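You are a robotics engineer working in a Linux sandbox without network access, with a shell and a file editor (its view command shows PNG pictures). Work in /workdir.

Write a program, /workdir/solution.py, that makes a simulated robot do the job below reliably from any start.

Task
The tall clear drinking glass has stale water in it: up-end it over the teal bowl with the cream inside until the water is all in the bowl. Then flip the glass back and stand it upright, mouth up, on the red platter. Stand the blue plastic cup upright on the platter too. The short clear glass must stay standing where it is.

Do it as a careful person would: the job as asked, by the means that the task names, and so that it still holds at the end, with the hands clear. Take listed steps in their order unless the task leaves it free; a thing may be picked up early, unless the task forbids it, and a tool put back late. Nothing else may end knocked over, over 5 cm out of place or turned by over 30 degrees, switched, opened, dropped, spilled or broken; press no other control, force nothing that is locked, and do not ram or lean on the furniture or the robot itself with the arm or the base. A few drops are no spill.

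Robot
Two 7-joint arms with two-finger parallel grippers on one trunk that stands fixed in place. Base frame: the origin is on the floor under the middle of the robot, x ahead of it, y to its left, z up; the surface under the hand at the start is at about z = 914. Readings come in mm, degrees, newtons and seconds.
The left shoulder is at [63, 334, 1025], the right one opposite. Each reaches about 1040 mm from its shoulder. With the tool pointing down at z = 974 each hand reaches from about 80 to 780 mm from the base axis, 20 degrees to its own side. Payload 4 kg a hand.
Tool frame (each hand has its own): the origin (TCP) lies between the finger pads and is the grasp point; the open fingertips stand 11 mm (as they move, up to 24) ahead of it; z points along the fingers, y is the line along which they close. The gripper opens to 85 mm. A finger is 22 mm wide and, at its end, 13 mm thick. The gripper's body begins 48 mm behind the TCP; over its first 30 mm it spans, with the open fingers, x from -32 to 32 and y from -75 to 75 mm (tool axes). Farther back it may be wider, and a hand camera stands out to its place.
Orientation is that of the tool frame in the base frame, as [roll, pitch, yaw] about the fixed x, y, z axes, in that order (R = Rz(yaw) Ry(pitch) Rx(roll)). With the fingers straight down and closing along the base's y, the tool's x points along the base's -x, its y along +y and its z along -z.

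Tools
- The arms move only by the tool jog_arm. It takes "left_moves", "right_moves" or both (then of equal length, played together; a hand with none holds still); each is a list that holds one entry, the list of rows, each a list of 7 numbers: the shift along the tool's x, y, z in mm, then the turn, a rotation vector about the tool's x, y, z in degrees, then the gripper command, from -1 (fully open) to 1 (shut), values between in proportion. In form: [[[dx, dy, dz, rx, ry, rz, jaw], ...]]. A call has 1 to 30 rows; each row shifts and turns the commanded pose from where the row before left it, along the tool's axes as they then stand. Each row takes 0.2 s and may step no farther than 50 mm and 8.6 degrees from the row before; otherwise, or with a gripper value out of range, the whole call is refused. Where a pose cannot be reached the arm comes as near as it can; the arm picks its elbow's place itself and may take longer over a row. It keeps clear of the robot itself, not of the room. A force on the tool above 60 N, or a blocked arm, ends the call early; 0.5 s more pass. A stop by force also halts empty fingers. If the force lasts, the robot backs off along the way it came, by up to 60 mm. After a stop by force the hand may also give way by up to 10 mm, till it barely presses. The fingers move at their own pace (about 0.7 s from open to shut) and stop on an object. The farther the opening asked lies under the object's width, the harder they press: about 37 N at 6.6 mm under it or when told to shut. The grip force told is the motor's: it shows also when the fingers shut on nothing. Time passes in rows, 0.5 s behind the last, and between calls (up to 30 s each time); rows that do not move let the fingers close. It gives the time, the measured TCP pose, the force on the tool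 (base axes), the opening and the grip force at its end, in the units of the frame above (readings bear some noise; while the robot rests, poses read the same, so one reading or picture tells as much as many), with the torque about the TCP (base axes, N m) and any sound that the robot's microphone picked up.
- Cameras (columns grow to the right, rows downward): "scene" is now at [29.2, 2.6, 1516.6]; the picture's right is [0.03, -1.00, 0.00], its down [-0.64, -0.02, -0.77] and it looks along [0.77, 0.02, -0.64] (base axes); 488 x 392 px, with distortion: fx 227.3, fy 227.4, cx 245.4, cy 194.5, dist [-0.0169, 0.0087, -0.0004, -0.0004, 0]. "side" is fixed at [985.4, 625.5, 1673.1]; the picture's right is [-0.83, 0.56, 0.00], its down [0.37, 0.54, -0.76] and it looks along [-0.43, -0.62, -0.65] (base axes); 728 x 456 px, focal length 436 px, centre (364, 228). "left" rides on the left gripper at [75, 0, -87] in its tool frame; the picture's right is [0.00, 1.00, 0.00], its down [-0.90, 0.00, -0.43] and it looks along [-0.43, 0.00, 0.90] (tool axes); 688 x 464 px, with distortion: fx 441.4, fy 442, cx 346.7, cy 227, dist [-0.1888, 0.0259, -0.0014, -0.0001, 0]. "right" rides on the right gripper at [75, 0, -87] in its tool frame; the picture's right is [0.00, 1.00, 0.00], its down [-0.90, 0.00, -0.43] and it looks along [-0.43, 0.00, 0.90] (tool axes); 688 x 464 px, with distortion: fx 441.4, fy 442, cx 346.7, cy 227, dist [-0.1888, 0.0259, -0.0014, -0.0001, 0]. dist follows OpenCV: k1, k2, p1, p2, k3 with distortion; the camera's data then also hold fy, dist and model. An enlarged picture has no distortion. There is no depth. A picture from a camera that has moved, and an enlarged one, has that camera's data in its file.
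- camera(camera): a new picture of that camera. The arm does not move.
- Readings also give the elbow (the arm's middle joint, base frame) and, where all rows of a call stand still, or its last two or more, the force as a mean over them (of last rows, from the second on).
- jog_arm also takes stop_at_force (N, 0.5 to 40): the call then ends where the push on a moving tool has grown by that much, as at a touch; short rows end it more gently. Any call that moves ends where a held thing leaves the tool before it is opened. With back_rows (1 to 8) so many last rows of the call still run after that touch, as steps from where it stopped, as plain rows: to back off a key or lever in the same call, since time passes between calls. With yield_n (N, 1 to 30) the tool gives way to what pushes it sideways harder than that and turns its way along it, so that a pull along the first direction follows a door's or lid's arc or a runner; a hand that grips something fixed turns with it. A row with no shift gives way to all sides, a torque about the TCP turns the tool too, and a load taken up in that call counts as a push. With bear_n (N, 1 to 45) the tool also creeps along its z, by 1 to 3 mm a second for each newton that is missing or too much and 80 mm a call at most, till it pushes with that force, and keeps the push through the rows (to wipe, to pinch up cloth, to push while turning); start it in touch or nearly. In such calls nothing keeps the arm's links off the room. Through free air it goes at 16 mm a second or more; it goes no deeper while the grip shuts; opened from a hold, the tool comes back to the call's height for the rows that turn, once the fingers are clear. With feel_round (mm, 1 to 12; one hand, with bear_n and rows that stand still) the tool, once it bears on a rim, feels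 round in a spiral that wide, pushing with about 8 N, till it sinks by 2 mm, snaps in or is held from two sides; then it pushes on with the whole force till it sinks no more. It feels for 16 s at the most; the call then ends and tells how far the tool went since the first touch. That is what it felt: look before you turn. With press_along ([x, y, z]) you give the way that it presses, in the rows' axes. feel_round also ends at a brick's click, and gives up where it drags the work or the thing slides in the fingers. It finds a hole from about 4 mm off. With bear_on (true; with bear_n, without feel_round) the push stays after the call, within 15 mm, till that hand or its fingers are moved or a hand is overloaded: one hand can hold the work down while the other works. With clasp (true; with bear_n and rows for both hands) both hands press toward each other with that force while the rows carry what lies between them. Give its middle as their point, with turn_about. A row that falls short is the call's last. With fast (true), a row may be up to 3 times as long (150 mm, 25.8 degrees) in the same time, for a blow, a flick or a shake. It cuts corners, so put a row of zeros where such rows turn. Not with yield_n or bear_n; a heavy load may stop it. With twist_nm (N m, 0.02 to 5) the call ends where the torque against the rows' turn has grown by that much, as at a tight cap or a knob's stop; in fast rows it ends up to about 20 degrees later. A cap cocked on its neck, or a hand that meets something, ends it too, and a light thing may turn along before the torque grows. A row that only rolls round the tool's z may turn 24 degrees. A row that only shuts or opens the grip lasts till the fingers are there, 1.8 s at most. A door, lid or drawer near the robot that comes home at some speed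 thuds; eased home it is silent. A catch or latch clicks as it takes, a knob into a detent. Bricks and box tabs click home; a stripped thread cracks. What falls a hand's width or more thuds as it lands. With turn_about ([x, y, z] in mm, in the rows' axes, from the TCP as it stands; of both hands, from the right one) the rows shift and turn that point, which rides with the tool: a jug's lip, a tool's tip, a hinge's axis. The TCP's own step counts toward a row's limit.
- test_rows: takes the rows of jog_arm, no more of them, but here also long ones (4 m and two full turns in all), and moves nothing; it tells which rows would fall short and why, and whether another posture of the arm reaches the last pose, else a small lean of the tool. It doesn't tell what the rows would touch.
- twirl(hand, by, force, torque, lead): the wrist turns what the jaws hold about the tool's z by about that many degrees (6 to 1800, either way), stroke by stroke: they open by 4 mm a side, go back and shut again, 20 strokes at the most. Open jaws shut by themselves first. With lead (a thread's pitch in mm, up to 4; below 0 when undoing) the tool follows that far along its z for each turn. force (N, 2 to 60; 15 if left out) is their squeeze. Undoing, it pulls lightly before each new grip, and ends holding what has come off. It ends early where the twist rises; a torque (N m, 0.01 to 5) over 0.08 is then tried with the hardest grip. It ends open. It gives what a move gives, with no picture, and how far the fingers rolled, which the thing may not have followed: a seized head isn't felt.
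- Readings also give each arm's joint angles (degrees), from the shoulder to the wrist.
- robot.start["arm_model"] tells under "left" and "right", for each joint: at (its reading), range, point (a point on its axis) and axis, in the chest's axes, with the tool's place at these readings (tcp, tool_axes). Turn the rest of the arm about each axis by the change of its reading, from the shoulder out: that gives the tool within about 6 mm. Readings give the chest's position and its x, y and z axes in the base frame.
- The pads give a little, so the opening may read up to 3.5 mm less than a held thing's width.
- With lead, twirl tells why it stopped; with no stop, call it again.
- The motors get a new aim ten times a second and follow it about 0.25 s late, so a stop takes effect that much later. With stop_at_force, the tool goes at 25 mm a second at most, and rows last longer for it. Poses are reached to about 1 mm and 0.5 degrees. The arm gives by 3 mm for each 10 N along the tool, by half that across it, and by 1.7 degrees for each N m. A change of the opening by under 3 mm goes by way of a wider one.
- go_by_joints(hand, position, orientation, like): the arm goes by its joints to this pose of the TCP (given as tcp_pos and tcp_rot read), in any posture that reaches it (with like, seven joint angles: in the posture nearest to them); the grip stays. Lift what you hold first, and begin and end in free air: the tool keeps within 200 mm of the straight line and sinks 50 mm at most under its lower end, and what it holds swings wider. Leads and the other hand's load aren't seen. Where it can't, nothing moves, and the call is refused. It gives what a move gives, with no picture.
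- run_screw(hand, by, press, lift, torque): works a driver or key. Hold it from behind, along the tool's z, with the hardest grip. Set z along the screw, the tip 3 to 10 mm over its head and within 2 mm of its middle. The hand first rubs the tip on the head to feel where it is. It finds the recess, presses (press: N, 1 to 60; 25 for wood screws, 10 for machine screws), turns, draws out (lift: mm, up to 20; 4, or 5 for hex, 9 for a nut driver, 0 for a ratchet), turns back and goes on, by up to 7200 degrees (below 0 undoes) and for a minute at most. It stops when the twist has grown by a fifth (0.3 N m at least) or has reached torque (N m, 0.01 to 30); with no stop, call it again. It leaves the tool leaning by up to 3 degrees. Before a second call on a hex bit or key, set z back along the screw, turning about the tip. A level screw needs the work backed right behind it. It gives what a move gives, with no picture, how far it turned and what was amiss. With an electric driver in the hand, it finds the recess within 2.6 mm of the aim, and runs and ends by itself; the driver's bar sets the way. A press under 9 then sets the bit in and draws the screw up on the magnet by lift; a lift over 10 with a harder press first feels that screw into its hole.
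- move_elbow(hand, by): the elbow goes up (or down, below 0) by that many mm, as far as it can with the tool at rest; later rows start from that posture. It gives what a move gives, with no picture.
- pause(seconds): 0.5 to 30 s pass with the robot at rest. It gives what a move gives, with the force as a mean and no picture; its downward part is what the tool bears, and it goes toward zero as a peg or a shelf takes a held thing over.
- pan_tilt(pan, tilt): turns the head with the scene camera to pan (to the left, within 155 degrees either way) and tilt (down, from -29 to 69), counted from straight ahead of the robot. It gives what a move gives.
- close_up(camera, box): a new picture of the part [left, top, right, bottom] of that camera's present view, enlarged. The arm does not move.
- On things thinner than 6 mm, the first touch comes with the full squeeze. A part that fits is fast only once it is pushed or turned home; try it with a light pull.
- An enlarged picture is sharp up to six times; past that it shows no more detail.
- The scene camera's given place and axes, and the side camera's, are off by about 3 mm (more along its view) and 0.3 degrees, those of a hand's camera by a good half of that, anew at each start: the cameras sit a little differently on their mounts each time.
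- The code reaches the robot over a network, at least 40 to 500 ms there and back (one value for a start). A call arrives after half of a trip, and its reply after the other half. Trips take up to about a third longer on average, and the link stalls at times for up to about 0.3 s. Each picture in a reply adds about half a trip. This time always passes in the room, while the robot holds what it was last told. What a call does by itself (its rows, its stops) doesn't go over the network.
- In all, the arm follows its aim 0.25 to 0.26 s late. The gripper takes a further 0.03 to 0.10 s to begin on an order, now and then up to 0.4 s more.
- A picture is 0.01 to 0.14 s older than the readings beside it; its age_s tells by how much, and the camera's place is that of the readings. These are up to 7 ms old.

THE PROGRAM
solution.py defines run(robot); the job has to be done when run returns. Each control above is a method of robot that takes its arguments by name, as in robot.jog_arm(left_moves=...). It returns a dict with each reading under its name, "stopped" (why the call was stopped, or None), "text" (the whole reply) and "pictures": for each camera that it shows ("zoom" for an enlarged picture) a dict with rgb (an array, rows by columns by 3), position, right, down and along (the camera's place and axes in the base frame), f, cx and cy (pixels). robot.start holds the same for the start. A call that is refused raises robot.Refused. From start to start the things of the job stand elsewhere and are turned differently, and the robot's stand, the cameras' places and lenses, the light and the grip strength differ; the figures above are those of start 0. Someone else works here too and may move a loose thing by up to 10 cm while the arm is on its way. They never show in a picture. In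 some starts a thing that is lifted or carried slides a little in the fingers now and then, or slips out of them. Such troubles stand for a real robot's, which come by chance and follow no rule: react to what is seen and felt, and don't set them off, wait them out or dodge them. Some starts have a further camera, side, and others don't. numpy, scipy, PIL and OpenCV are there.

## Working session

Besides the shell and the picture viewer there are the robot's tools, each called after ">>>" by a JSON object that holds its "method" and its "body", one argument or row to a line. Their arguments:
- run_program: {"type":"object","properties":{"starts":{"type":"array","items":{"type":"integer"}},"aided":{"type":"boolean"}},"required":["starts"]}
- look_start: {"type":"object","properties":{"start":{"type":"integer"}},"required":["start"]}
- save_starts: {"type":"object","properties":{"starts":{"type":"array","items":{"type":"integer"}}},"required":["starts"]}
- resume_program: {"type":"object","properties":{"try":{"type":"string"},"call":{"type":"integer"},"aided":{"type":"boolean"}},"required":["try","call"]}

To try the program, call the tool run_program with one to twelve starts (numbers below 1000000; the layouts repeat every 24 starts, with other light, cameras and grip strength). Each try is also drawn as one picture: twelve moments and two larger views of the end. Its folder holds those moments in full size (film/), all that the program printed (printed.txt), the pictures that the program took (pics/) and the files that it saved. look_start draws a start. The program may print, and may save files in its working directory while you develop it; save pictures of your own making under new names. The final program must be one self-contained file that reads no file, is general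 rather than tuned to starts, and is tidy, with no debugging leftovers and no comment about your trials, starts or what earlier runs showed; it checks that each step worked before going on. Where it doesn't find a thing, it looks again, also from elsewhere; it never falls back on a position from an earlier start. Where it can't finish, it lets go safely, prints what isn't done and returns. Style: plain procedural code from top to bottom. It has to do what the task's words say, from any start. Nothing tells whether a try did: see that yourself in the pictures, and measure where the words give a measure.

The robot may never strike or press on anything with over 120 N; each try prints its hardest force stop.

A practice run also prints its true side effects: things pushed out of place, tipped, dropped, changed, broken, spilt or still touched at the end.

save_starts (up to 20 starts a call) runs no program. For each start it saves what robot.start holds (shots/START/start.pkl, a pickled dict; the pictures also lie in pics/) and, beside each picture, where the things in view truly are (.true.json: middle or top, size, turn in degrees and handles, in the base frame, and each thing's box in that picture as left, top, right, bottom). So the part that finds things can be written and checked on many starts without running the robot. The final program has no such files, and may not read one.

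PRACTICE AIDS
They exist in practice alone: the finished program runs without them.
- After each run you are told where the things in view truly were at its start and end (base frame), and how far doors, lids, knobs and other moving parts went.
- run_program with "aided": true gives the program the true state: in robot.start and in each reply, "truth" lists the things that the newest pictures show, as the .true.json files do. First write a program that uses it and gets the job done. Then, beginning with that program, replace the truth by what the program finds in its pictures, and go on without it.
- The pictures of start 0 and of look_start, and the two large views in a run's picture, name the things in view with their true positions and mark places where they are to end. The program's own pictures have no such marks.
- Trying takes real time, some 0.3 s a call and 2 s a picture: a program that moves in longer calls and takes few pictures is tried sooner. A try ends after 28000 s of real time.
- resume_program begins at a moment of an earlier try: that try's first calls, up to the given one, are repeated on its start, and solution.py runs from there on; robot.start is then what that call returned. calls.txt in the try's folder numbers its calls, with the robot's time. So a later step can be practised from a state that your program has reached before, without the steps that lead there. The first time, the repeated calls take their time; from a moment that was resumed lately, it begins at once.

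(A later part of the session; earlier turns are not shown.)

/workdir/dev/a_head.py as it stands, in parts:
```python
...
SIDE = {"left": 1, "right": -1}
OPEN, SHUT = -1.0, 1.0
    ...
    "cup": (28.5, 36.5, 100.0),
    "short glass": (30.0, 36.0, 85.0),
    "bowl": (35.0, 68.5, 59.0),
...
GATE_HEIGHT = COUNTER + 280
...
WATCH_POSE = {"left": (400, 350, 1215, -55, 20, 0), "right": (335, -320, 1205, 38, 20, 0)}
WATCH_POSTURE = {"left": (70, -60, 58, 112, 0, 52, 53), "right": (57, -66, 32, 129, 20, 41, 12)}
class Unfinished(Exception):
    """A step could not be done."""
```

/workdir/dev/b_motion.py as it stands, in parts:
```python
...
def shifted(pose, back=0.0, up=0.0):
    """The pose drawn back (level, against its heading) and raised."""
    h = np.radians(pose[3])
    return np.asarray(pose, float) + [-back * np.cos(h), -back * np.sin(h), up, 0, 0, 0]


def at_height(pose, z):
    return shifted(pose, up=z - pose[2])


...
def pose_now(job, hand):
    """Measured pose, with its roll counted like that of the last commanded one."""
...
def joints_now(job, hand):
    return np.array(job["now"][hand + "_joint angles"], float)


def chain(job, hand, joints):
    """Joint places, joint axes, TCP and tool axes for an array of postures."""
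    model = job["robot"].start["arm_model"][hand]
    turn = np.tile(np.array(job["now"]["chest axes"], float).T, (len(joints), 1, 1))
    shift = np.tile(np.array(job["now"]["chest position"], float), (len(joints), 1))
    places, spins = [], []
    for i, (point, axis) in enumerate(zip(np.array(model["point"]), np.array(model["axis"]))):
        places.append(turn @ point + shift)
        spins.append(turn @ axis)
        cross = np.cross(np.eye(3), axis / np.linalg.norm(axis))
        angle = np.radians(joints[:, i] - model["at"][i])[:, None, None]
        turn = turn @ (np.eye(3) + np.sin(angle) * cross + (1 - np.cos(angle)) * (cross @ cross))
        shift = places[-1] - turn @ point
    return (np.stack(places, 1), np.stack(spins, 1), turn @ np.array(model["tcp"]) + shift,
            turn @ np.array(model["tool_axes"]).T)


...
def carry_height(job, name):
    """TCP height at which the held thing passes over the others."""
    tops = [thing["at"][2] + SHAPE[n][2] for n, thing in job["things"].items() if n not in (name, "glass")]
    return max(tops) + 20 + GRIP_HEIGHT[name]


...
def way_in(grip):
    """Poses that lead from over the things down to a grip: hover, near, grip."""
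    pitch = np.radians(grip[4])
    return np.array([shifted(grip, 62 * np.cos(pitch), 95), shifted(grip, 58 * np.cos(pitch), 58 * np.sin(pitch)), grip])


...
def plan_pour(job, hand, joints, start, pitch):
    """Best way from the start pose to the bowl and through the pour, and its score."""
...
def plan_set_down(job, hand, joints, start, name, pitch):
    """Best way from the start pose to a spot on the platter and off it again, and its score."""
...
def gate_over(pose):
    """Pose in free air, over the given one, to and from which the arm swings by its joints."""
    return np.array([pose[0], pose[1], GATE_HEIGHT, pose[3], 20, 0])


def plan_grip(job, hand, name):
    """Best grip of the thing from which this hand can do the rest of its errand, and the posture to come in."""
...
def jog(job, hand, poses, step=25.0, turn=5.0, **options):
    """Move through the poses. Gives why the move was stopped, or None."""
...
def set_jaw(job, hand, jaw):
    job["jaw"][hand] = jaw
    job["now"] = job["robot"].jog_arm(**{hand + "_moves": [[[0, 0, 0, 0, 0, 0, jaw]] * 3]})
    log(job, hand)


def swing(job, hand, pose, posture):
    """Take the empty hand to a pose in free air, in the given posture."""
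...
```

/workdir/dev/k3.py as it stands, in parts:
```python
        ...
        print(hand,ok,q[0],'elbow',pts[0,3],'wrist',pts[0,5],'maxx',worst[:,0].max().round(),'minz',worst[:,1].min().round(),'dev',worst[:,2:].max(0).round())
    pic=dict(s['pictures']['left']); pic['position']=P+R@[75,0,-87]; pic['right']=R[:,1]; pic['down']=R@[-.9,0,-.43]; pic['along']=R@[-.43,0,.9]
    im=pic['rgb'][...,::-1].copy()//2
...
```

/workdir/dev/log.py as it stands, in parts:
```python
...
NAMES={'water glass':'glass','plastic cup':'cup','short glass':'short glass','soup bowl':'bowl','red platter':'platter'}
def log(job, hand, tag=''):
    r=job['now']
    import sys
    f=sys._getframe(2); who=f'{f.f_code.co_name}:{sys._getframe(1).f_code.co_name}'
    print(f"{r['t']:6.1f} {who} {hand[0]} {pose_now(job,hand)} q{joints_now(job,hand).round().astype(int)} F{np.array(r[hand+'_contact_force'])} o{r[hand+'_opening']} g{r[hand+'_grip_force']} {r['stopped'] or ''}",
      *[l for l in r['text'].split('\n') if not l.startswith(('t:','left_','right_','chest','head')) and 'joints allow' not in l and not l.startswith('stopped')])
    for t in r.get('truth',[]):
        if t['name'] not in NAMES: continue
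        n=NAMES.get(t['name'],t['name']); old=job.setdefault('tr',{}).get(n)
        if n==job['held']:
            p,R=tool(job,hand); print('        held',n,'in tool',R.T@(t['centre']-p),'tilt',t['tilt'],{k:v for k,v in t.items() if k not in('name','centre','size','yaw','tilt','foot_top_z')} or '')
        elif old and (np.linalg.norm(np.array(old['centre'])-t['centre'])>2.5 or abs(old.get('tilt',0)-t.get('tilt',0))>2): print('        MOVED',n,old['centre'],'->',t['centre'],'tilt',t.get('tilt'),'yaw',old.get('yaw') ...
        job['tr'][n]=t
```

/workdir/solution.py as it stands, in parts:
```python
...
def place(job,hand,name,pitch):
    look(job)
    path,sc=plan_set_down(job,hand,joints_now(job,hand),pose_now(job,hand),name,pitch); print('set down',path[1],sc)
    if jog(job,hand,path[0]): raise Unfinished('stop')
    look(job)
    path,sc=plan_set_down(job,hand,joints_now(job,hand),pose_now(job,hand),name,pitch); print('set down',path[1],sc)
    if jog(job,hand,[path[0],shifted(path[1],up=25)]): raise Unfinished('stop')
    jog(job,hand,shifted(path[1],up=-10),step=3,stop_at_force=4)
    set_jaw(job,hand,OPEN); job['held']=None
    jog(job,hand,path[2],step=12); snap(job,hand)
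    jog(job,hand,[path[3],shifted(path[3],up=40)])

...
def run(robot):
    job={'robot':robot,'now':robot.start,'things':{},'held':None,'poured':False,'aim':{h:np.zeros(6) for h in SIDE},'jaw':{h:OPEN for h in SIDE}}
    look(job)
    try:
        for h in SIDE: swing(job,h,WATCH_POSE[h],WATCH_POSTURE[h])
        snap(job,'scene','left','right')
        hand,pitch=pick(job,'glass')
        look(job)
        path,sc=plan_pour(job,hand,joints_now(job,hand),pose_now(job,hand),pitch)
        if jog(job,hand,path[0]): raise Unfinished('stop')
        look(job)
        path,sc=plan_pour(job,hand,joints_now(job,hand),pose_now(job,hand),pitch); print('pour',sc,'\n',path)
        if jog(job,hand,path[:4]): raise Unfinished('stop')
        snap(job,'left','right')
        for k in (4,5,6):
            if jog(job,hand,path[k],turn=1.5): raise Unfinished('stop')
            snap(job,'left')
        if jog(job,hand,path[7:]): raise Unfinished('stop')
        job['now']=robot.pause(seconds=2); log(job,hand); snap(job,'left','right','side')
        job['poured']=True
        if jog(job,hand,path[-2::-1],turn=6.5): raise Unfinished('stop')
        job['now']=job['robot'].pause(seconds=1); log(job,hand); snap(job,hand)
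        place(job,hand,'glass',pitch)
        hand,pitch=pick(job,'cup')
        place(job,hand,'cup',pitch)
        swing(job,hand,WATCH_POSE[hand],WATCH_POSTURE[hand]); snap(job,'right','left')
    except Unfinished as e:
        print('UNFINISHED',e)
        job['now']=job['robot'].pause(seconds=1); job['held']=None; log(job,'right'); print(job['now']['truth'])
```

```bash
cd /workdir; df -h . | tail -1; du -sh runs/006_start4; cat > dev/c_aided.py <<'E'
import pickle
def project(pic, pts):
    d=np.asarray(pts,float)-np.asarray(pic['position'])
    z=d@np.asarray(pic['along']); x=d@np.asarray(pic['right'])/z; y=d@np.asarray(pic['down'])/z
    k1,k2,p1,p2,k3=pic.get('dist',np.zeros(5))
    r2=x*x+y*y; g=1+k1*r2+k2*r2**2+k3*r2**3
    return np.stack([pic['cx']+pic['f']*(x*g+2*p1*x*y+p2*(r2+2*x*x)), pic['cy']+pic.get('fy',pic['f'])*(y*g+p1*(r2+2*y*y)+2*p2*x*y)],-1)
def look(job):
    for t in job['now']['truth']:
        if t['name'] in NAMES and NAMES[t['name']]!=job['held']:
            job['things'][NAMES[t['name']]]={'at':np.array([*t['centre'][:2],t['foot_top_z'][0]],float),'turn':t['yaw'],'tilt':t['tilt']}
META=[]
def keep(job,tag,cam,r,key):
    pic=r['pictures'][key]
    META.append(dict(tag=tag,cam=cam,zoom=key=='zoom',now={k:v for k,v in job['now'].items() if k not in('pictures','text','arm_model')},truth={**job.get('tr',{}),**{NAMES[t['name']]:t for t in r.get('truth',[]) if t['name'] in NAMES}},held=job['held']))
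    pickle.dump((META,job['robot'].start['arm_model']),open('meta.pkl','wb'))
    return pic
def snap(job,tag,*cams,zoom=()):
    for c in cams:
        if c=='scene':
            pic=job['robot'].start['pictures']['scene']; zs=[([610,-20,950],330)]
        else:
            pic=keep(job,tag,c,job['robot'].camera(camera=c),c); zs=[(job['things'][n]['at']+[0,0,50],120) for n in zoom]
        for centre,half in zs:
            u=project(pic,centre); s=half*pic['f']/((np.asarray(centre)-pic['position'])@pic['along']); H,W=pic['rgb'].shape[:2]
            box=[int(max(0,u[0]-s)),int(max(0,u[1]-s)),int(min(W,u[0]+s)),int(min(H,u[1]+s))]
            if box[2]-box[0]>20 and box[3]-box[1]>20: keep(job,tag,c,job['robot'].close_up(camera=c,box=box),'zoom')

def pick(job,name):
    hand='right'
    for attempt in range(4):
        look(job)
        if job['things'][name]['tilt']>20: raise Unfinished('fell')
        at=job['things'][name]['at']
        plan=plan_grip(job,hand,name)
        if plan is None: raise Unfinished('no grip')
        grip,posture=plan; print('plan',name,grip,posture)
        hover,near,grip=way_in(grip)
        if pose_now(job,hand)[2]<GATE_HEIGHT-10: jog(job,hand,gate_over(pose_now(job,hand)))
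        swing(job,hand,gate_over(hover),posture); look(job)
        if np.linalg.norm(job['things'][name]['at']-at)>3: continue
        jog(job,hand,hover); look(job); snap(job,'hover '+name,hand,'left','scene')
        if np.linalg.norm(job['things'][name]['at']-at)>3: continue
        jog(job,hand,near); look(job); snap(job,'near '+name,hand)
        if np.linalg.norm(job['things'][name]['at']-at)>3: jog(job,hand,hover); continue
        jog(job,hand,grip,step=12); look(job)
        if np.linalg.norm(job['things'][name]['at']-at)>3: jog(job,hand,[near,hover]); continue
        job['held']=name
        set_jaw(job,hand,SHUT)
        jog(job,hand,at_height(grip,carry_height(job,name)),step=20)
        job['now']=job['robot'].pause(seconds=1); log(job,hand); snap(job,'held '+name,hand)
        if job['now'][hand+'_opening']>40: return hand,grip[4]
        job['held']=None; set_jaw(job,hand,OPEN)
    raise Unfinished('pick')

def place(job,hand,name,pitch):
    look(job)
    path,sc=plan_set_down(job,hand,joints_now(job,hand),pose_now(job,hand),name,pitch); print('set down',path[2],sc)
    if jog(job,hand,path[:2]): raise Unfinished('stop')
    look(job); snap(job,'over platter '+name,hand,'left','scene')
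    path,sc=plan_set_down(job,hand,joints_now(job,hand),pose_now(job,hand),name,pitch); print('set down',path[2],sc)
    if jog(job,hand,[*path[:2],shifted(path[2],up=20)]): raise Unfinished('stop')
    jog(job,hand,shifted(path[2],up=-10),step=3,stop_at_force=4)
    set_jaw(job,hand,OPEN); job['held']=None
    jog(job,hand,path[3],step=12); snap(job,'left '+name,hand)
    jog(job,hand,path[4]); look(job); snap(job,'above '+name,hand,'left')

def run(robot):
    job={'robot':robot,'now':robot.start,'things':{},'held':None,'poured':False,'aim':{h:np.zeros(6) for h in SIDE},'jaw':{h:OPEN for h in SIDE}}
    look(job)
    try:
        for h in SIDE: swing(job,h,WATCH_POSE[h],WATCH_POSTURE[h])
        look(job); snap(job,'survey','scene','left','right',zoom=('glass','short glass'))
        hand,pitch=pick(job,'glass')
        look(job)
        path,sc=plan_pour(job,hand,joints_now(job,hand),pose_now(job,hand),pitch)
        if jog(job,hand,path[0]): raise Unfinished('stop')
        look(job); snap(job,'over bowl','left','scene')
        path,sc=plan_pour(job,hand,joints_now(job,hand),pose_now(job,hand),pitch); print('pour',sc,path[-1])
        if jog(job,hand,path[:4]): raise Unfinished('stop')
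        if jog(job,hand,path[4:8],turn=2): raise Unfinished('stop')
        if jog(job,hand,path[8:]): raise Unfinished('stop')
        job['now']=robot.pause(seconds=2); log(job,hand); snap(job,'upended','right')
        job['poured']=True
        if jog(job,hand,path[-2::-1],turn=6.5): raise Unfinished('stop')
        job['now']=job['robot'].pause(seconds=1); log(job,hand); snap(job,'emptied',hand)
        place(job,hand,'glass',pitch)
        hand,pitch=pick(job,'cup')
        place(job,hand,'cup',pitch)
        jog(job,hand,gate_over(pose_now(job,hand)))
        swing(job,hand,WATCH_POSE[hand],WATCH_POSTURE[hand]); snap(job,'end','right','left','scene')
        print('DONE')
    except (Unfinished,robot.Refused) as e:
        print('UNFINISHED',repr(e))
        job['now']=job['robot'].pause(seconds=1); job['held']=None; log(job,'right'); snap(job,'failed','right','left','scene'); print([(t['name'],t['centre'],t['tilt']) for t in job['now']['truth'] if t['name'] in NAMES])
E
cat dev/a_head.py dev/b_motion.py dev/log.py dev/c_aided.py > solution.py
```

```text
/dev/vda        252G  1.7G   80G   3% /
15M	runs/006_start4
```

>>> {"method": "run_program", "body": {
  "starts": [0,1,2,3,5,7,8,9,10,11,12,13],
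  "aided": true
}}

```text
start 0: the program ran to its end; ended at 159 s after 76 calls; force stops 0; side effects: none; picture: runs/007_start0/film.png
truly, at the start (base frame, mm): water glass middle [417.0, -134.0, 974.0], turned -135.0 degrees; soup bowl middle [586.0, -295.0, 944.0], turned 26.0 degrees; red platter middle [671.0, 149.0, 933.0], turned -127.0 degrees; plastic cup middle [534.0, -74.0, 964.0], turned -140.0 degrees; short glass middle [742.0, -191.0, 957.0], turned -135.0 degrees
truly, at the end (base frame, mm): water glass middle [707.0, 195.0, 980.0], turned -170.0 degrees; soup bowl middle [586.0, -295.0, 944.0], turned 26.0 degrees; red platter middle [671.0, 149.0, 933.0], turned -127.0 degrees; plastic cup middle [637.0, 104.0, 970.0], turned -140.0 degrees; short glass middle [742.0, -191.0, 957.0], turned -135.0 degrees
truly, parts that move: wide top drawer slides from 0 (shut) to 453 (open) mm: 0 at the start, 0 to 0 on the way, 0 at the end
 506.3 -122.1 1193.7   59.9   20.2   -0.1] q[-26   4 -18 113 100 -61 -69] F[0.  0.3 0.8] o84.8 g0.1 
 117.3 pick:jog r [ 506.8 -120.6 1085.7   60.3   34.5    0.3] q[-19  10 -20 116 111 -47 -73] F[-0.5  0.5 -0.5] o84.8 g0.0 
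 120.9 pick:jog r [ 508.  -119.  1022.5   60.1   35.    -0.1] q[-21  17 -23 122 102 -40 -57] F[-0.2  0.   0.5] o84.8 g0.0 
 123.8 pick:jog r [532.3 -77.3 990.5  59.7  35.1  -0.1] q[-14  24 -26 120  91 -31 -48] F[ 0.1  0.7 -0.1] o84.8 g0.0 
 125.9 pick:set_jaw r [532.3 -77.7 990.8  59.7  35.1   0. ] q[-14  24 -26 120  91 -31 -48] F[-0.4 -0.6  0.4] o70.9 g36.4 
        held cup in tool [-19.6  -0.4  18.7] tilt 0 
 128.4 pick:jog r [ 532.3  -77.1 1095.    60.1   35.1   -0.1] q[-13  12 -22 110 114 -41 -81] F[ 0.7  0.6 -1.2] o70.9 g36.3 
        held cup in tool [-20.1  -0.1  18.4] tilt 0 
 130.3 run:pick r [ 532.3  -77.1 1094.6   60.1   35.1   -0.1] q[-13  12 -22 110 114 -41 -81] F[ 0.4 -0.6 -0.4] o70.9 g36.8 
        held cup in tool [-19.7  -0.1  18.2] tilt 0 
set down [635.3 100.8 996.   60.   35.    0. ] 143.99611134782032
 134.5 place:jog r [ 635.3  100.9 1093.8   60.1   35.1   -0.1] q[  16   30  -14   83  132  -28 -110] F[ 0.8  0.1 -0.2] o70.9 g36.4 
        held cup in tool [-19.4  -0.6  19. ] tilt 0 
set down [635.3 100.8 996.   60.   35.    0. ] 143.99611134782032
 138.6 place:jog r [ 635.6  100.6 1015.4   60.2   35.1    0. ] q[  9  37 -26  89 123 -16 -94] F[-0.1  0.1  0.6] o70.9 g36.5 
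        held cup in tool [-19.5  -0.5  18.2] tilt 0 
 141.6 place:jog r [635.3 100.5 996.7  59.7  35.   -0.1] q[  7  40 -30  91 120 -12 -89] F[ 0.3 -0.3  1.2] o70.9 g36.7 stopped in row 11 (right hand): the force on the tool changed by as much as was asked; the commanded pose now lies on the row's line, as far along as the tool got
        held cup in tool [-19.6  -0.3  18.5] tilt 0 
 143.3 place:set_jaw r [635.1 100.7 996.7  59.7  35.   -0.1] q[  7  40 -30  91 120 -12 -89] F[-0.4  0.1 -0.1] o85.5 g0.1 
        held cup in tool [-19.7  -0.1  18.4] tilt 0 
 145.7 place:jog r [ 611.9   58.9 1029.6   59.7   35.    -0.1] q[  2  33 -31  96 119 -17 -88] F[ 0.1 -0.2  0.2] o85.5 g0.1 
 148.2 place:jog r [ 610.1   57.9 1091.1   60.2   35.1    0. ] q[   6   26  -22   91  129  -27 -104] F[ 0.8 -0.7  0.1] o85.5 g0.1 
 151.6 run:jog r [ 609.9   57.3 1193.2   60.5   19.9    0.3] q[ -7  24 -37  93 107 -26 -82] F[-1.2 -0.4  0.2] o85.5 g0.1 
 157.4 run:swing r [ 334.6 -319.8 1204.7   38.    20.     0. ] q[ 56 -66  32 129  20  40  12] F[0.5 0.4 0.1] o85.5 g0.1 
DONE

start 1: the program ran to its end; ended at 145 s after 76 calls; force stops 0; side effects: none; picture: runs/007_start1/film.png
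truly, at the start (base frame, mm): water glass middle [488.0, -64.0, 974.0], turned -135.0 degrees; soup bowl middle [605.0, -147.0, 944.0], turned -118.0 degrees; red platter middle [792.0, 170.0, 933.0], turned -135.0 degrees; plastic cup middle [544.0, 22.0, 964.0], turned 158.0 degrees; short glass middle [813.0, -120.0, 957.0], turned -135.0 degrees
truly, at the end (base frame, mm): water glass middle [833.0, 213.0, 980.0], turned 167.0 degrees; soup bowl middle [605.0, -147.0, 944.0], turned -118.0 degrees; red platter middle [792.0, 170.0, 933.0], turned -135.0 degrees; plastic cup middle [751.0, 131.0, 970.0], turned -179.0 degrees; short glass middle [813.0, -120.0, 957.0], turned -135.0 degrees
truly, parts that move: wide top drawer slides from 0 (shut) to 453 (open) mm: 0 at the start, 0 to 0 on the way, 0 at the end
0.4  0.1  0.5] o85.2 g0.0 
 108.0 pick:jog r [ 494.8   41.8 1084.6  -22.9   34.9   -0.3] q[  81   33   23   81 -134  -69   78] F[ 0.2 -0.6 -0.2] o85.2 g0.1 
 110.6 pick:jog r [ 494.7   42.5 1022.6  -22.4   35.     0.1] q[  82   37   24   87 -133  -62   71] F[-0.2 -0.8  0.6] o85.2 g0.0 
 113.0 pick:jog r [542.   24.1 989.4 -22.4  35.1   0.1] q[  76   40   24   89 -130  -55   69] F[-0.1 -0.4  0.3] o85.2 g0.0 
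 114.5 pick:set_jaw r [541.6  24.1 991.  -22.5  35.    0.1] q[  76   40   24   89 -130  -55   69] F[-0.3  0.3  2.7] o70.3 g30.7 
        held cup in tool [-20.1  -0.2  18.4] tilt 0 
 116.8 pick:jog r [ 539.3   23.8 1094.5  -22.3   35.1    0.2] q[  75   32   23   80 -133  -66   82] F[ 0.8 -0.5 -1.2] o70.3 g31.0 
        held cup in tool [-20.7   0.7  18.4] tilt 0 
 118.5 run:pick r [ 539.3   24.  1094.2  -22.4   35.1    0.1] q[  75   32   23   80 -133  -66   82] F[0.6 0.5 0.6] o70.3 g30.8 
        held cup in tool [-20.6  -0.1  18. ] tilt 0 
set down [748.4 130.4 996.    0.   35.    0. ] 142.88222267724996
 122.0 place:jog r [ 749.1  129.7 1092.8   -0.    35.     0.2] q[  50   50   10   46 -141  -50  117] F[ 0.8  0.6 -1. ] o70.3 g30.8 
        held cup in tool [-20.3  -0.2  17.7] tilt 0 
set down [748.4 130.4 996.    0.   35.    0. ] 143.99831153678673
 125.0 place:jog r [ 748.3  129.7 1015.7   -0.3   34.9   -0.4] q[  53   52   15   55 -138  -41  108] F[ 0.  -0.1 -0.5] o70.3 g30.6 
        held cup in tool [-19.8  -0.5  18.3] tilt 0 
 127.8 place:jog r [747.9 131.  997.    0.3  35.1   0.1] q[  53   53   15   57 -137  -38  105] F[ 0.6 -0.6  0.1] o70.3 g31.2 stopped in row 11 (right hand): the force on the tool changed by as much as was asked; the commanded pose now lies on the row's line, as far along as the tool got
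        held cup in tool [-20.3   0.1  18.1] tilt 0 
 129.3 place:set_jaw r [748.  130.9 997.    0.3  35.1   0.1] q[  53   53   15   57 -137  -38  105] F[ 0.1  0.9 -0.6] o85.3 g0.0 
        held cup in tool [-20.4  -0.   18. ] tilt 0 
 131.4 place:jog r [ 700.4  129.6 1028.7   -0.1   35.     0.1] q[  57   47   16   64 -134  -40  102] F[0.3 0.1 0.8] o85.3 g0.0 
 133.5 place:jog r [ 697.5  131.2 1090.4   -0.3   35.1   -0.4] q[  56   44   13   57 -138  -48  110] F[-0.5  0.3  0.2] o85.3 g0.0 
 136.2 run:jog r [ 698.2  130.8 1195.7   -0.1   20.2    0.3] q[  64   40   23   60 -126  -44  100] F[-0.2  0.6  0.2] o85.3 g0.0 
 144.4 run:swing r [ 334.9 -320.6 1204.4   37.9   19.8    0. ] q[ 56 -66  33 129  19  40  13] F[-0.3  0.   0.9] o85.3 g0.1 
DONE

start 2: the program ran to its end; ended at 157 s after 76 calls; force stops 1, the hardest at 97 N; side effects: none; picture: runs/007_start2/film.png
truly, at the start (base frame, mm): water glass middle [453.0, -99.0, 974.0], turned -135.0 degrees; soup bowl middle [595.0, -182.0, 944.0], turned 156.0 degrees; red platter middle [779.0, 132.0, 933.0], turned -136.0 degrees; plastic cup middle [523.0, -16.0, 964.0], turned 178.0 degrees; short glass middle [778.0, -156.0, 957.0], turned -135.0 degrees
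truly, at the end (base frame, mm): water glass middle [820.0, 170.0, 980.0], turned 143.0 degrees; soup bowl middle [595.0, -182.0, 944.0], turned 157.0 degrees; red platter middle [779.0, 132.0, 933.0], turned -136.0 degrees; plastic cup middle [738.0, 92.0, 970.0], turned -160.0 degrees; short glass middle [778.0, -156.0, 957.0], turned -135.0 degrees
truly, parts that move: wide top drawer slides from 0 (shut) to 453 (open) mm: 0 at the start, 0 to 0 on the way, 0 at the end

 122.6 pick:set_jaw r [519.7 -14.3 990.4 -22.2  35.3   0.1] q[  76   34   23   98 -125  -53   64] F[ 0.8 -0.1 -0.9] o70.8 g31.3  stops so far: 1, the hardest at 97 N
        held cup in tool [-19.4   0.4  18.3] tilt 0 
 125.0 pick:jog r [ 518.6  -15.1 1095.1  -22.5   35.     0.4] q[  76   26   21   89 -129  -64   77] F[-0.1  0.4 -0.7] o70.8 g31.5  stops so far: 1, the hardest at 97 N
        held cup in tool [-19.2   0.6  18.1] tilt 0 
 126.9 run:pick r [ 518.5  -15.  1094.6  -22.5   35.     0.3] q[  76   26   22   90 -129  -64   77] F[ 0.1  0.1 -0.3] o70.8 g31.2  stops so far: 1, the hardest at 97 N
        held cup in tool [-19.5   0.6  18.5] tilt 0 
set down [734.7  93.1 996.    0.   35.    0. ] 142.87441529730103
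 130.8 place:jog r [ 734.8   93.8 1093.7   -0.1   34.9   -0.3] q[  50   43   11   58 -138  -44  114] F[ 0.4  0.1 -0.7] o70.8 g31.6  stops so far: 1, the hardest at 97 N
        held cup in tool [-19.5   0.7  18.7] tilt 1 
set down [734.7  93.1 996.    0.   35.    0. ] 143.99451821741377
 134.4 place:jog r [ 735.3   94.4 1016.     0.1   35.3    0.1] q[  52   47   15   66 -134  -35  103] F[-1.  -0.1 -0.3] o70.8 g31.6  stops so far: 1, the hardest at 97 N
        held cup in tool [-19.1   0.5  18. ] tilt 0 
 137.5 place:jog r [734.5  93.  996.4   0.3  34.8   0.3] q[  53   48   17   68 -131  -33   99] F[-0.2 -0.2  1.9] o70.8 g31.0 stopped in row 11 (right hand): the force on the tool changed by as much as was asked; the commanded pose now lies on the row's line, as far along as the tool got stops so far: 1, the hardest at 97 N
        held cup in tool [-19.7   0.1  17.9] tilt 0 
 139.1 place:set_jaw r [734.6  93.3 996.2  -0.   34.8  -0.1] q[  53   48   17   68 -131  -33   99] F[0.7 0.2 0.5] o85.1 g0.1  stops so far: 1, the hardest at 97 N
        held cup in tool [-19.6   1.2  17.7] tilt 0 
 141.3 place:jog r [ 687.9   92.8 1029.    -0.    34.8   -0.1] q[  58   42   17   74 -129  -36   96] F[-0.1  0.6 -0.6] o85.1 g0.0  stops so far: 1, the hardest at 97 N
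 143.6 place:jog r [ 683.9   92.2 1092.1    0.2   35.4    0.3] q[  55   38   13   68 -134  -43  106] F[-0.2 -0.5  0.6] o85.1 g0.1  stops so far: 1, the hardest at 97 N
 146.8 run:jog r [ 682.8   94.1 1193.5   -0.    19.8   -0.2] q[  65   35   24   71 -119  -41   93] F[ 0.5  0.  -0.2] o85.1 g0.0  stops so far: 1, the hardest at 97 N
 155.1 run:swing r [ 335.1 -320.1 1205.2   38.1   19.7   -0.1] q[ 56 -66  33 129  19  40  13] F[-0.3 -0.4  0.1] o85.1 g0.0  stops so far: 1, the hardest at 97 N
DONE

start 3: the program ran to its end; ended at 148 s after 90 calls; force stops 1, the hardest at 68 N; side effects: soup bowl n2 was pushed out of place; picture: runs/007_start3/film.png
truly, at the start (base frame, mm): water glass middle [417.0, -64.0, 974.0], turned -135.0 degrees; soup bowl middle [601.0, -209.0, 944.0], turned 156.0 degrees; red platter middle [721.0, 170.0, 933.0], turned -135.0 degrees; plastic cup middle [525.0, 39.0, 964.0], turned -110.0 degrees; short glass middle [742.0, -120.0, 957.0], turned -135.0 degrees
truly, at the end (base frame, mm): water glass middle [753.0, 143.0, 980.0], turned -155.0 degrees; soup bowl middle [648.0, -238.0, 944.0], turned 158.0 degrees; red platter middle [721.0, 170.0, 933.0], turned -135.0 degrees; plastic cup middle [674.0, 177.0, 970.0], turned -87.0 degrees; short glass middle [742.0, -120.0, 957.0], turned -135.0 degrees
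truly, parts that move: wide top drawer slides from 0 (shut) to 453 (open) mm: 0 at the start, 0 to 0 on the way, 0 at the end
 68 N
        held cup in tool [-13.8   0.   22.8] tilt 0 
 124.9 run:pick r [ 521.    39.6 1094.7   -7.5   48.1    0.1] q[ 45  25 -19  81  52  66 -87] F[-0.2  0.5 -1.1] o70.7 g41.3  hardest press of base, trunk or arm so far: 54 N stops so far: 2, the hardest at 68 N
        held cup in tool [-14.2   0.1  21.8] tilt 0 
set down [671.  175.5 996.   15.   48.    0. ] 126.99349388833546
 128.3 place:jog r [ 670.8  175.5 1095.3   14.6   47.8   -0.6] q[ 39  47 -26  44  50  62 -49] F[ 0.   0.  -0.2] o69.5 g37.3  hardest press of base, trunk or arm so far: 54 N stops so far: 2, the hardest at 68 N
        held cup in tool [-11.   -0.3  20.2] tilt 2 
set down [671.  175.5 996.   15.   48.    0. ] 128.09379028438678
 130.7 place:jog r [ 671.2  175.9 1015.4   15.1   48.1    0.2] q[ 37  49 -25  56  54  52 -59] F[ 0.3 -0.1 -0.8] o69.5 g37.4  hardest press of base, trunk or arm so far: 54 N stops so far: 2, the hardest at 68 N
        held cup in tool [-11.1  -0.7  20.1] tilt 2 
 133.8 place:jog r [670.8 175.2 992.8  15.   47.8   0.2] q[ 38  49 -23  59  56  48 -62] F[ 0.2 -0.3  0.2] o69.5 g37.3 stopped in row 12 (right hand): the force on the tool changed by as much as was asked; the commanded pose now lies on the row's line, as far along as the tool got hardest press of base, trunk or arm so far: 54 N stops so far: 2, the hardest at 68 N
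        held cup in tool [-10.6  -0.4  19.8] tilt 2 
 135.1 place:set_jaw r [670.8 175.3 992.7  14.5  47.9  -0.4] q[ 38  50 -23  58  56  49 -62] F[-0.7 -0.1  0.6] o85.3 g0.0  hardest press of base, trunk or arm so far: 54 N stops so far: 2, the hardest at 68 N
        held cup in tool [-12.6  -0.9  19.2] tilt 0 
 137.5 place:jog r [ 633.9  165.5 1039.4   15.7   48.     0.6] q[ 38  43 -24  63  53  51 -62] F[1. 0. 0.] o85.3 g0.2  hardest press of base, trunk or arm so far: 54 N stops so far: 2, the hardest at 68 N
 139.2 place:jog r [ 631.4  164.4 1091.3   14.8   48.2   -0.1] q[ 39  41 -26  56  50  58 -56] F[ 0.2  0.  -0.5] o85.3 g0.0  hardest press of base, trunk or arm so far: 54 N stops so far: 2, the hardest at 68 N
 141.8 run:jog r [ 630.6  165.6 1193.2   15.    20.1    0. ] q[ 49  30 -10  76  84  42 -93] F[-0.2  1.2 -0.6] o85.3 g0.1  hardest press of base, trunk or arm so far: 54 N stops so far: 2, the hardest at 68 N
 147.9 run:swing r [ 335.2 -320.3 1205.5   38.1   19.9    0.2] q[ 56 -66  33 129  19  40  12] F[ 0.5 -1.2  0.9] o85.3 g0.0  hardest press of base, trunk or arm so far: 54 N stops so far: 2, the hardest at 68 N
DONE

start 5: the program ran to its end; ended at 151 s after 76 calls; force stops 1, the hardest at 80 N; side effects: none; picture: runs/007_start5/film.png
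truly, at the start (base frame, mm): water glass middle [453.0, -99.0, 974.0], turned -135.0 degrees; soup bowl middle [640.0, -237.0, 944.0], turned 90.0 degrees; red platter middle [745.0, 168.0, 933.0], turned -50.0 degrees; plastic cup middle [618.0, -41.0, 964.0], turned -45.0 degrees; short glass middle [778.0, -155.0, 957.0], turned -135.0 degrees
truly, at the end (base frame, mm): water glass middle [732.0, 221.0, 980.0], turned -158.0 degrees; soup bowl middle [640.0, -237.0, 944.0], turned 90.0 degrees; red platter middle [745.0, 168.0, 933.0], turned -50.0 degrees; plastic cup middle [760.0, 117.0, 970.0], turned -44.0 degrees; short glass middle [778.0, -155.0, 957.0], turned -135.0 degrees
truly, parts that move: wide top drawer slides from 0 (shut) to 453 (open) mm: 0 at the start, 0 to 0 on the way, 0 at the end
s so far: 1, the hardest at 80 N
 119.0 pick:set_jaw r [616.8 -44.2 991.3  59.9  35.    0.1] q[-11  34 -29 104 106 -26 -65] F[ 0.4 -0.5  1.1] o70.3 g37.6  stops so far: 1, the hardest at 80 N
        held cup in tool [-20.1   0.3  18.8] tilt 0 
 121.3 pick:jog r [ 615.5  -44.6 1094.4   60.1   35.2    0.3] q[ -5  23 -19  95 122 -38 -91] F[ 0.   0.5 -0.4] o70.3 g37.3  stops so far: 1, the hardest at 80 N
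        held cup in tool [-20.2  -0.4  19. ] tilt 1 
 122.9 run:pick r [ 615.5  -44.6 1094.1   60.1   35.2    0.3] q[ -5  23 -19  95 122 -38 -91] F[0.3 0.3 0.7] o70.3 g37.5  stops so far: 1, the hardest at 80 N
        held cup in tool [-19.9  -0.4  18.8] tilt 1 
set down [757.7 113.6 996.   60.   35.    0. ] 143.9955247345298
 127.5 place:jog r [ 757.1  113.1 1096.5   60.    35.    -0.1] q[  19   46   -6   52  139  -43 -120] F[-0.3 -0.2 -0.7] o70.3 g37.1  stops so far: 1, the hardest at 80 N
        held cup in tool [-20.   -0.4  19.3] tilt 0 
set down [757.7 113.6 996.   60.   35.    0. ] 143.99779227842208
 130.8 place:jog r [ 758.2  113.5 1015.    60.2   34.6    0.2] q[  16   50  -13   61  134  -33 -109] F[0.3 0.9 0. ] o70.3 g37.3  stops so far: 1, the hardest at 80 N
        held cup in tool [-20.   -0.1  18.6] tilt 1 
 133.7 place:jog r [758.4 113.8 997.1  59.9  35.   -0.2] q[  16   51  -13   62  133  -31 -106] F[-0.4 -0.3  1. ] o70.3 g37.8 stopped in row 11 (right hand): the force on the tool changed by as much as was asked; the commanded pose now lies on the row's line, as far along as the tool got stops so far: 1, the hardest at 80 N
        held cup in tool [-19.9   0.6  18.9] tilt 0 
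 135.1 place:set_jaw r [758.4 113.8 997.1  59.9  35.   -0.2] q[  16   51  -13   62  133  -31 -106] F[-0.7  0.2  0.3] o84.8 g0.1  stops so far: 1, the hardest at 80 N
        held cup in tool [-20.2  -0.3  18.5] tilt 0 
 137.2 place:jog r [ 733.4   73.1 1029.7   59.9   34.9   -0.2] q[  11   44  -14   70  131  -32 -103] F[ 0.7 -0.3  0.5] o84.8 g0.1  stops so far: 1, the hardest at 80 N
 139.2 place:jog r [ 732.3   68.9 1090.8   60.3   35.1    0.4] q[  13   41  -10   64  135  -40 -112] F[ 0.8 -0.3 -0.3] o84.8 g0.2  stops so far: 1, the hardest at 80 N
 142.5 run:jog r [ 733.4   70.  1193.4   60.    20.2    0. ] q[  4  37 -22  67 122 -35 -99] F[ 0.8 -0.1  0.1] o84.8 g0.0  stops so far: 1, the hardest at 80 N
 149.9 run:swing r [ 335.1 -319.9 1205.3   37.8   20.1   -0.3] q[ 56 -65  32 129  19  40  12] F[ 0.1 -0.5  0.1] o84.8 g0.0  stops so far: 1, the hardest at 80 N
DONE

start 7: the program ran to its end; ended at 138 s after 78 calls; force stops 0; side effects: plastic beaker tipped; plastic beaker was dropped, not set down; picture: runs/007_start7/film.png
truly, at the start (base frame, mm): water glass middle [453.0, -99.0, 974.0], turned -135.0 degrees; soup bowl middle [632.0, -201.0, 944.0], turned 147.0 degrees; red platter middle [757.0, 134.0, 933.0], turned -135.0 degrees; plastic cup middle [475.0, 68.0, 964.0], turned -139.0 degrees; short glass middle [778.0, -155.0, 957.0], turned -135.0 degrees
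truly, at the end (base frame, mm): water glass middle [787.0, 105.0, 980.0], turned -151.0 degrees; soup bowl middle [632.0, -201.0, 944.0], turned 147.0 degrees; red platter middle [757.0, 134.0, 933.0], turned -135.0 degrees; plastic cup middle [797.0, 1174.0, 32.0], turned -39.0 degrees; short glass middle [778.0, -155.0, 957.0], turned -135.0 degrees
truly, parts that move: wide top drawer slides from 0 (shut) to 453 (open) mm: 0 at the start, 0 to 0 on the way, 0 at the end
  58 -48] F[-0.6 -0.5 -1.1] o71.3 g33.7  right hand out of reach, approached as far as the arm can: row 1 (row 1: joint 1 at its end (1 is at the shoulder); short by 8.0 mm and 1.0 degrees)
        held cup in tool [-15.    0.1  21.5] tilt 1 
 121.3 place:jog r [ 564.8  103.2 1093.2   39.6   47.2    0.8] q[175 -48  90  88  81  62 -52] F[-0.2  0.4 -0.4] o71.3 g33.4  right hand out of reach, approached as far as the arm can: row 8 (row 8: joint 1 at its end (1 is at the shoulder); short by 3.0 mm and 1.0 degrees)
        held cup in tool [-15.3  -0.6  21.6] tilt 1 
 122.8 place:jog r [ 570.6  100.4 1093.6   38.7   46.5    1.5] q[175 -45  96  88  77  56 -53] F[-0.3  0.5  0.1] o71.3 g33.4  right hand out of reach, approached as far as the arm can: row 4 (row 4: joint 1 at its end (1 is at the shoulder); short by 5.0 mm and 1.0 degrees)
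        held cup in tool [-14.5   0.5  21.5] tilt 2 
 124.4 place:jog r [ 575.6   99.4 1091.9   37.8   46.3    2.2] q[175 -46  95  88  79  57 -55] F[-0.7  0.9 -0.9] o71.3 g34.0  right hand out of reach, approached as far as the arm can: row 4 (row 4: joint 1 at its end (1 is at the shoulder); short by 5.0 mm and 1.0 degrees)
        held cup in tool [-15.4   0.   21.1] tilt 2 
 125.9 place:set_jaw r [ 575.5   99.5 1092.    37.8   46.3    2.1] q[175 -46  95  88  79  57 -55] F[-0.8 -1.4  0. ] o85.2 g0.0 
        held cup in tool [-770.6 -209.7  694.6] tilt 120 
 126.9 place:jog r [ 575.9   99.7 1091.7   37.8   46.4    2.1] q[175 -48  93  88  81  60 -56] F[-0.4  0.5  0.3] o85.2 g0.0  right hand out of reach, approached as far as the arm can: row 1 (row 1: joint 1 at its end (1 is at the shoulder); short by 4.0 mm and 1.0 degrees) heard: thud, thud, thud
        MOVED cup [374.0, 244.0, 63.0] -> [346.0, 1167.0, 41.0] tilt 73 yaw -171.0 -133.0
 128.2 place:jog r [ 577.1   99.  1092.9   37.3   46.3    2.2] q[175 -49  90  88  84  62 -56] F[-0.3  0.5 -0.1] o85.2 g0.1  right hand out of reach, approached as far as the arm can: row 1 (row 1: joint 1 at its end (1 is at the shoulder); short by 4.0 mm and 1.0 degrees)
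        MOVED cup [346.0, 1167.0, 41.0] -> [787.0, 1182.0, 33.0] tilt 85 yaw -133.0 -39.0
 131.3 run:jog r [ 576.6   98.4 1194.    37.5   19.7    0.1] q[165 -43  86 104 114  50 -83] F[-0.3 -0.7  0.2] o85.2 g0.1 
        MOVED cup [787.0, 1182.0, 33.0] -> [797.0, 1174.0, 32.0] tilt 86 yaw -39.0 -39.0
 137.1 run:swing r [ 334.9 -320.1 1204.4   38.1   19.9    0.3] q[ 56 -66  33 129  19  40  12] F[-0.1  0.5  0.3] o85.2 g0.1 
DONE

start 8: the program ran to its end; ended at 130 s after 76 calls; force stops 0; side effects: none; picture: runs/007_start8/film.png
truly, at the start (base frame, mm): water glass middle [417.0, -134.0, 974.0], turned -135.0 degrees; soup bowl middle [611.0, -269.0, 944.0], turned -75.0 degrees; red platter middle [721.0, 99.0, 933.0], turned -135.0 degrees; plastic cup middle [544.0, -65.0, 964.0], turned -15.0 degrees; short glass middle [742.0, -191.0, 957.0], turned -135.0 degrees
truly, at the end (base frame, mm): water glass middle [760.0, 139.0, 980.0], turned -180.0 degrees; soup bowl middle [611.0, -269.0, 944.0], turned -75.0 degrees; red platter middle [721.0, 99.0, 933.0], turned -135.0 degrees; plastic cup middle [682.0, 60.0, 970.0], turned -15.0 degrees; short glass middle [742.0, -191.0, 957.0], turned -135.0 degrees
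truly, parts that move: wide top drawer slides from 0 (shut) to 453 (open) mm: 0 at the start, 0 to 0 on the way, 0 at the end
   -0.2   20.1   -0.2] q[  21    6  -43  113   86   60 -110] F[-0.3 -0.9 -0.3] o85.5 g0.0 
  98.1 pick:jog r [ 499.9  -64.6 1085.1    0.6   47.7    0.4] q[ 10  13 -46 104  57  53 -84] F[ 0.   0.4 -0.5] o85.5 g0.0 
 100.1 pick:jog r [ 500.4  -65.4 1032.3   -0.    48.3   -0.2] q[ 14  17 -43 110  65  49 -95] F[ 0.6  0.1 -0.4] o85.5 g0.0 
 102.2 pick:jog r [539.1 -65.2 990.   -0.5  47.9  -0.2] q[  16   24  -38  110   74   46 -102] F[-0.4  0.2  0.5] o85.5 g0.0 
 103.8 pick:set_jaw r [540.  -65.2 990.3  -0.5  47.9  -0.3] q[  16   24  -38  110   74   46 -101] F[-0.2 -0.1 -0.2] o71.0 g42.0 
        held cup in tool [-13.9  -0.3  22.9] tilt 0 
 106.0 pick:jog r [ 539.8  -64.6 1096.3    0.2   47.8    0.6] q[  9  17 -45  98  57  54 -79] F[-0.8  0.  -0.8] o71.0 g41.0 
        held cup in tool [-13.8  -0.4  23. ] tilt 1 
 107.5 run:pick r [ 540.   -64.7 1095.5    0.2   47.9    0.6] q[  9  17 -45  98  57  54 -79] F[ 0.5  0.2 -0.2] o71.0 g41.5 
        held cup in tool [-14.1  -0.5  23. ] tilt 1 
set down [677.4  59.4 996.    0.   48.    0. ] 143.98771147050988
 110.7 place:jog r [ 677.    59.4 1094.6    0.5   48.1    0.3] q[ 26  42 -40  59  64  67 -68] F[ 0.3  0.8 -0.5] o71.0 g41.2 
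        held cup in tool [-14.   -0.5  23.1] tilt 0 
set down [677.4  59.4 996.    0.   48.    0. ] 143.97253953500743
 113.1 place:jog r [ 677.3   58.2 1017.    -0.6   48.1   -0.4] q[ 26  45 -37  68  69  60 -78] F[-0.4 -0.5 -1.1] o71.0 g41.2 
        held cup in tool [-13.9   0.   22.5] tilt 0 
 116.0 place:jog r [677.7  59.9 996.3   0.   47.9  -0.2] q[ 26  46 -36  70  70  57 -81] F[-0.5 -0.4 -0.7] o71.0 g41.5 stopped in row 11 (right hand): the force on the tool changed by as much as was asked; the commanded pose now lies on the row's line, as far along as the tool got
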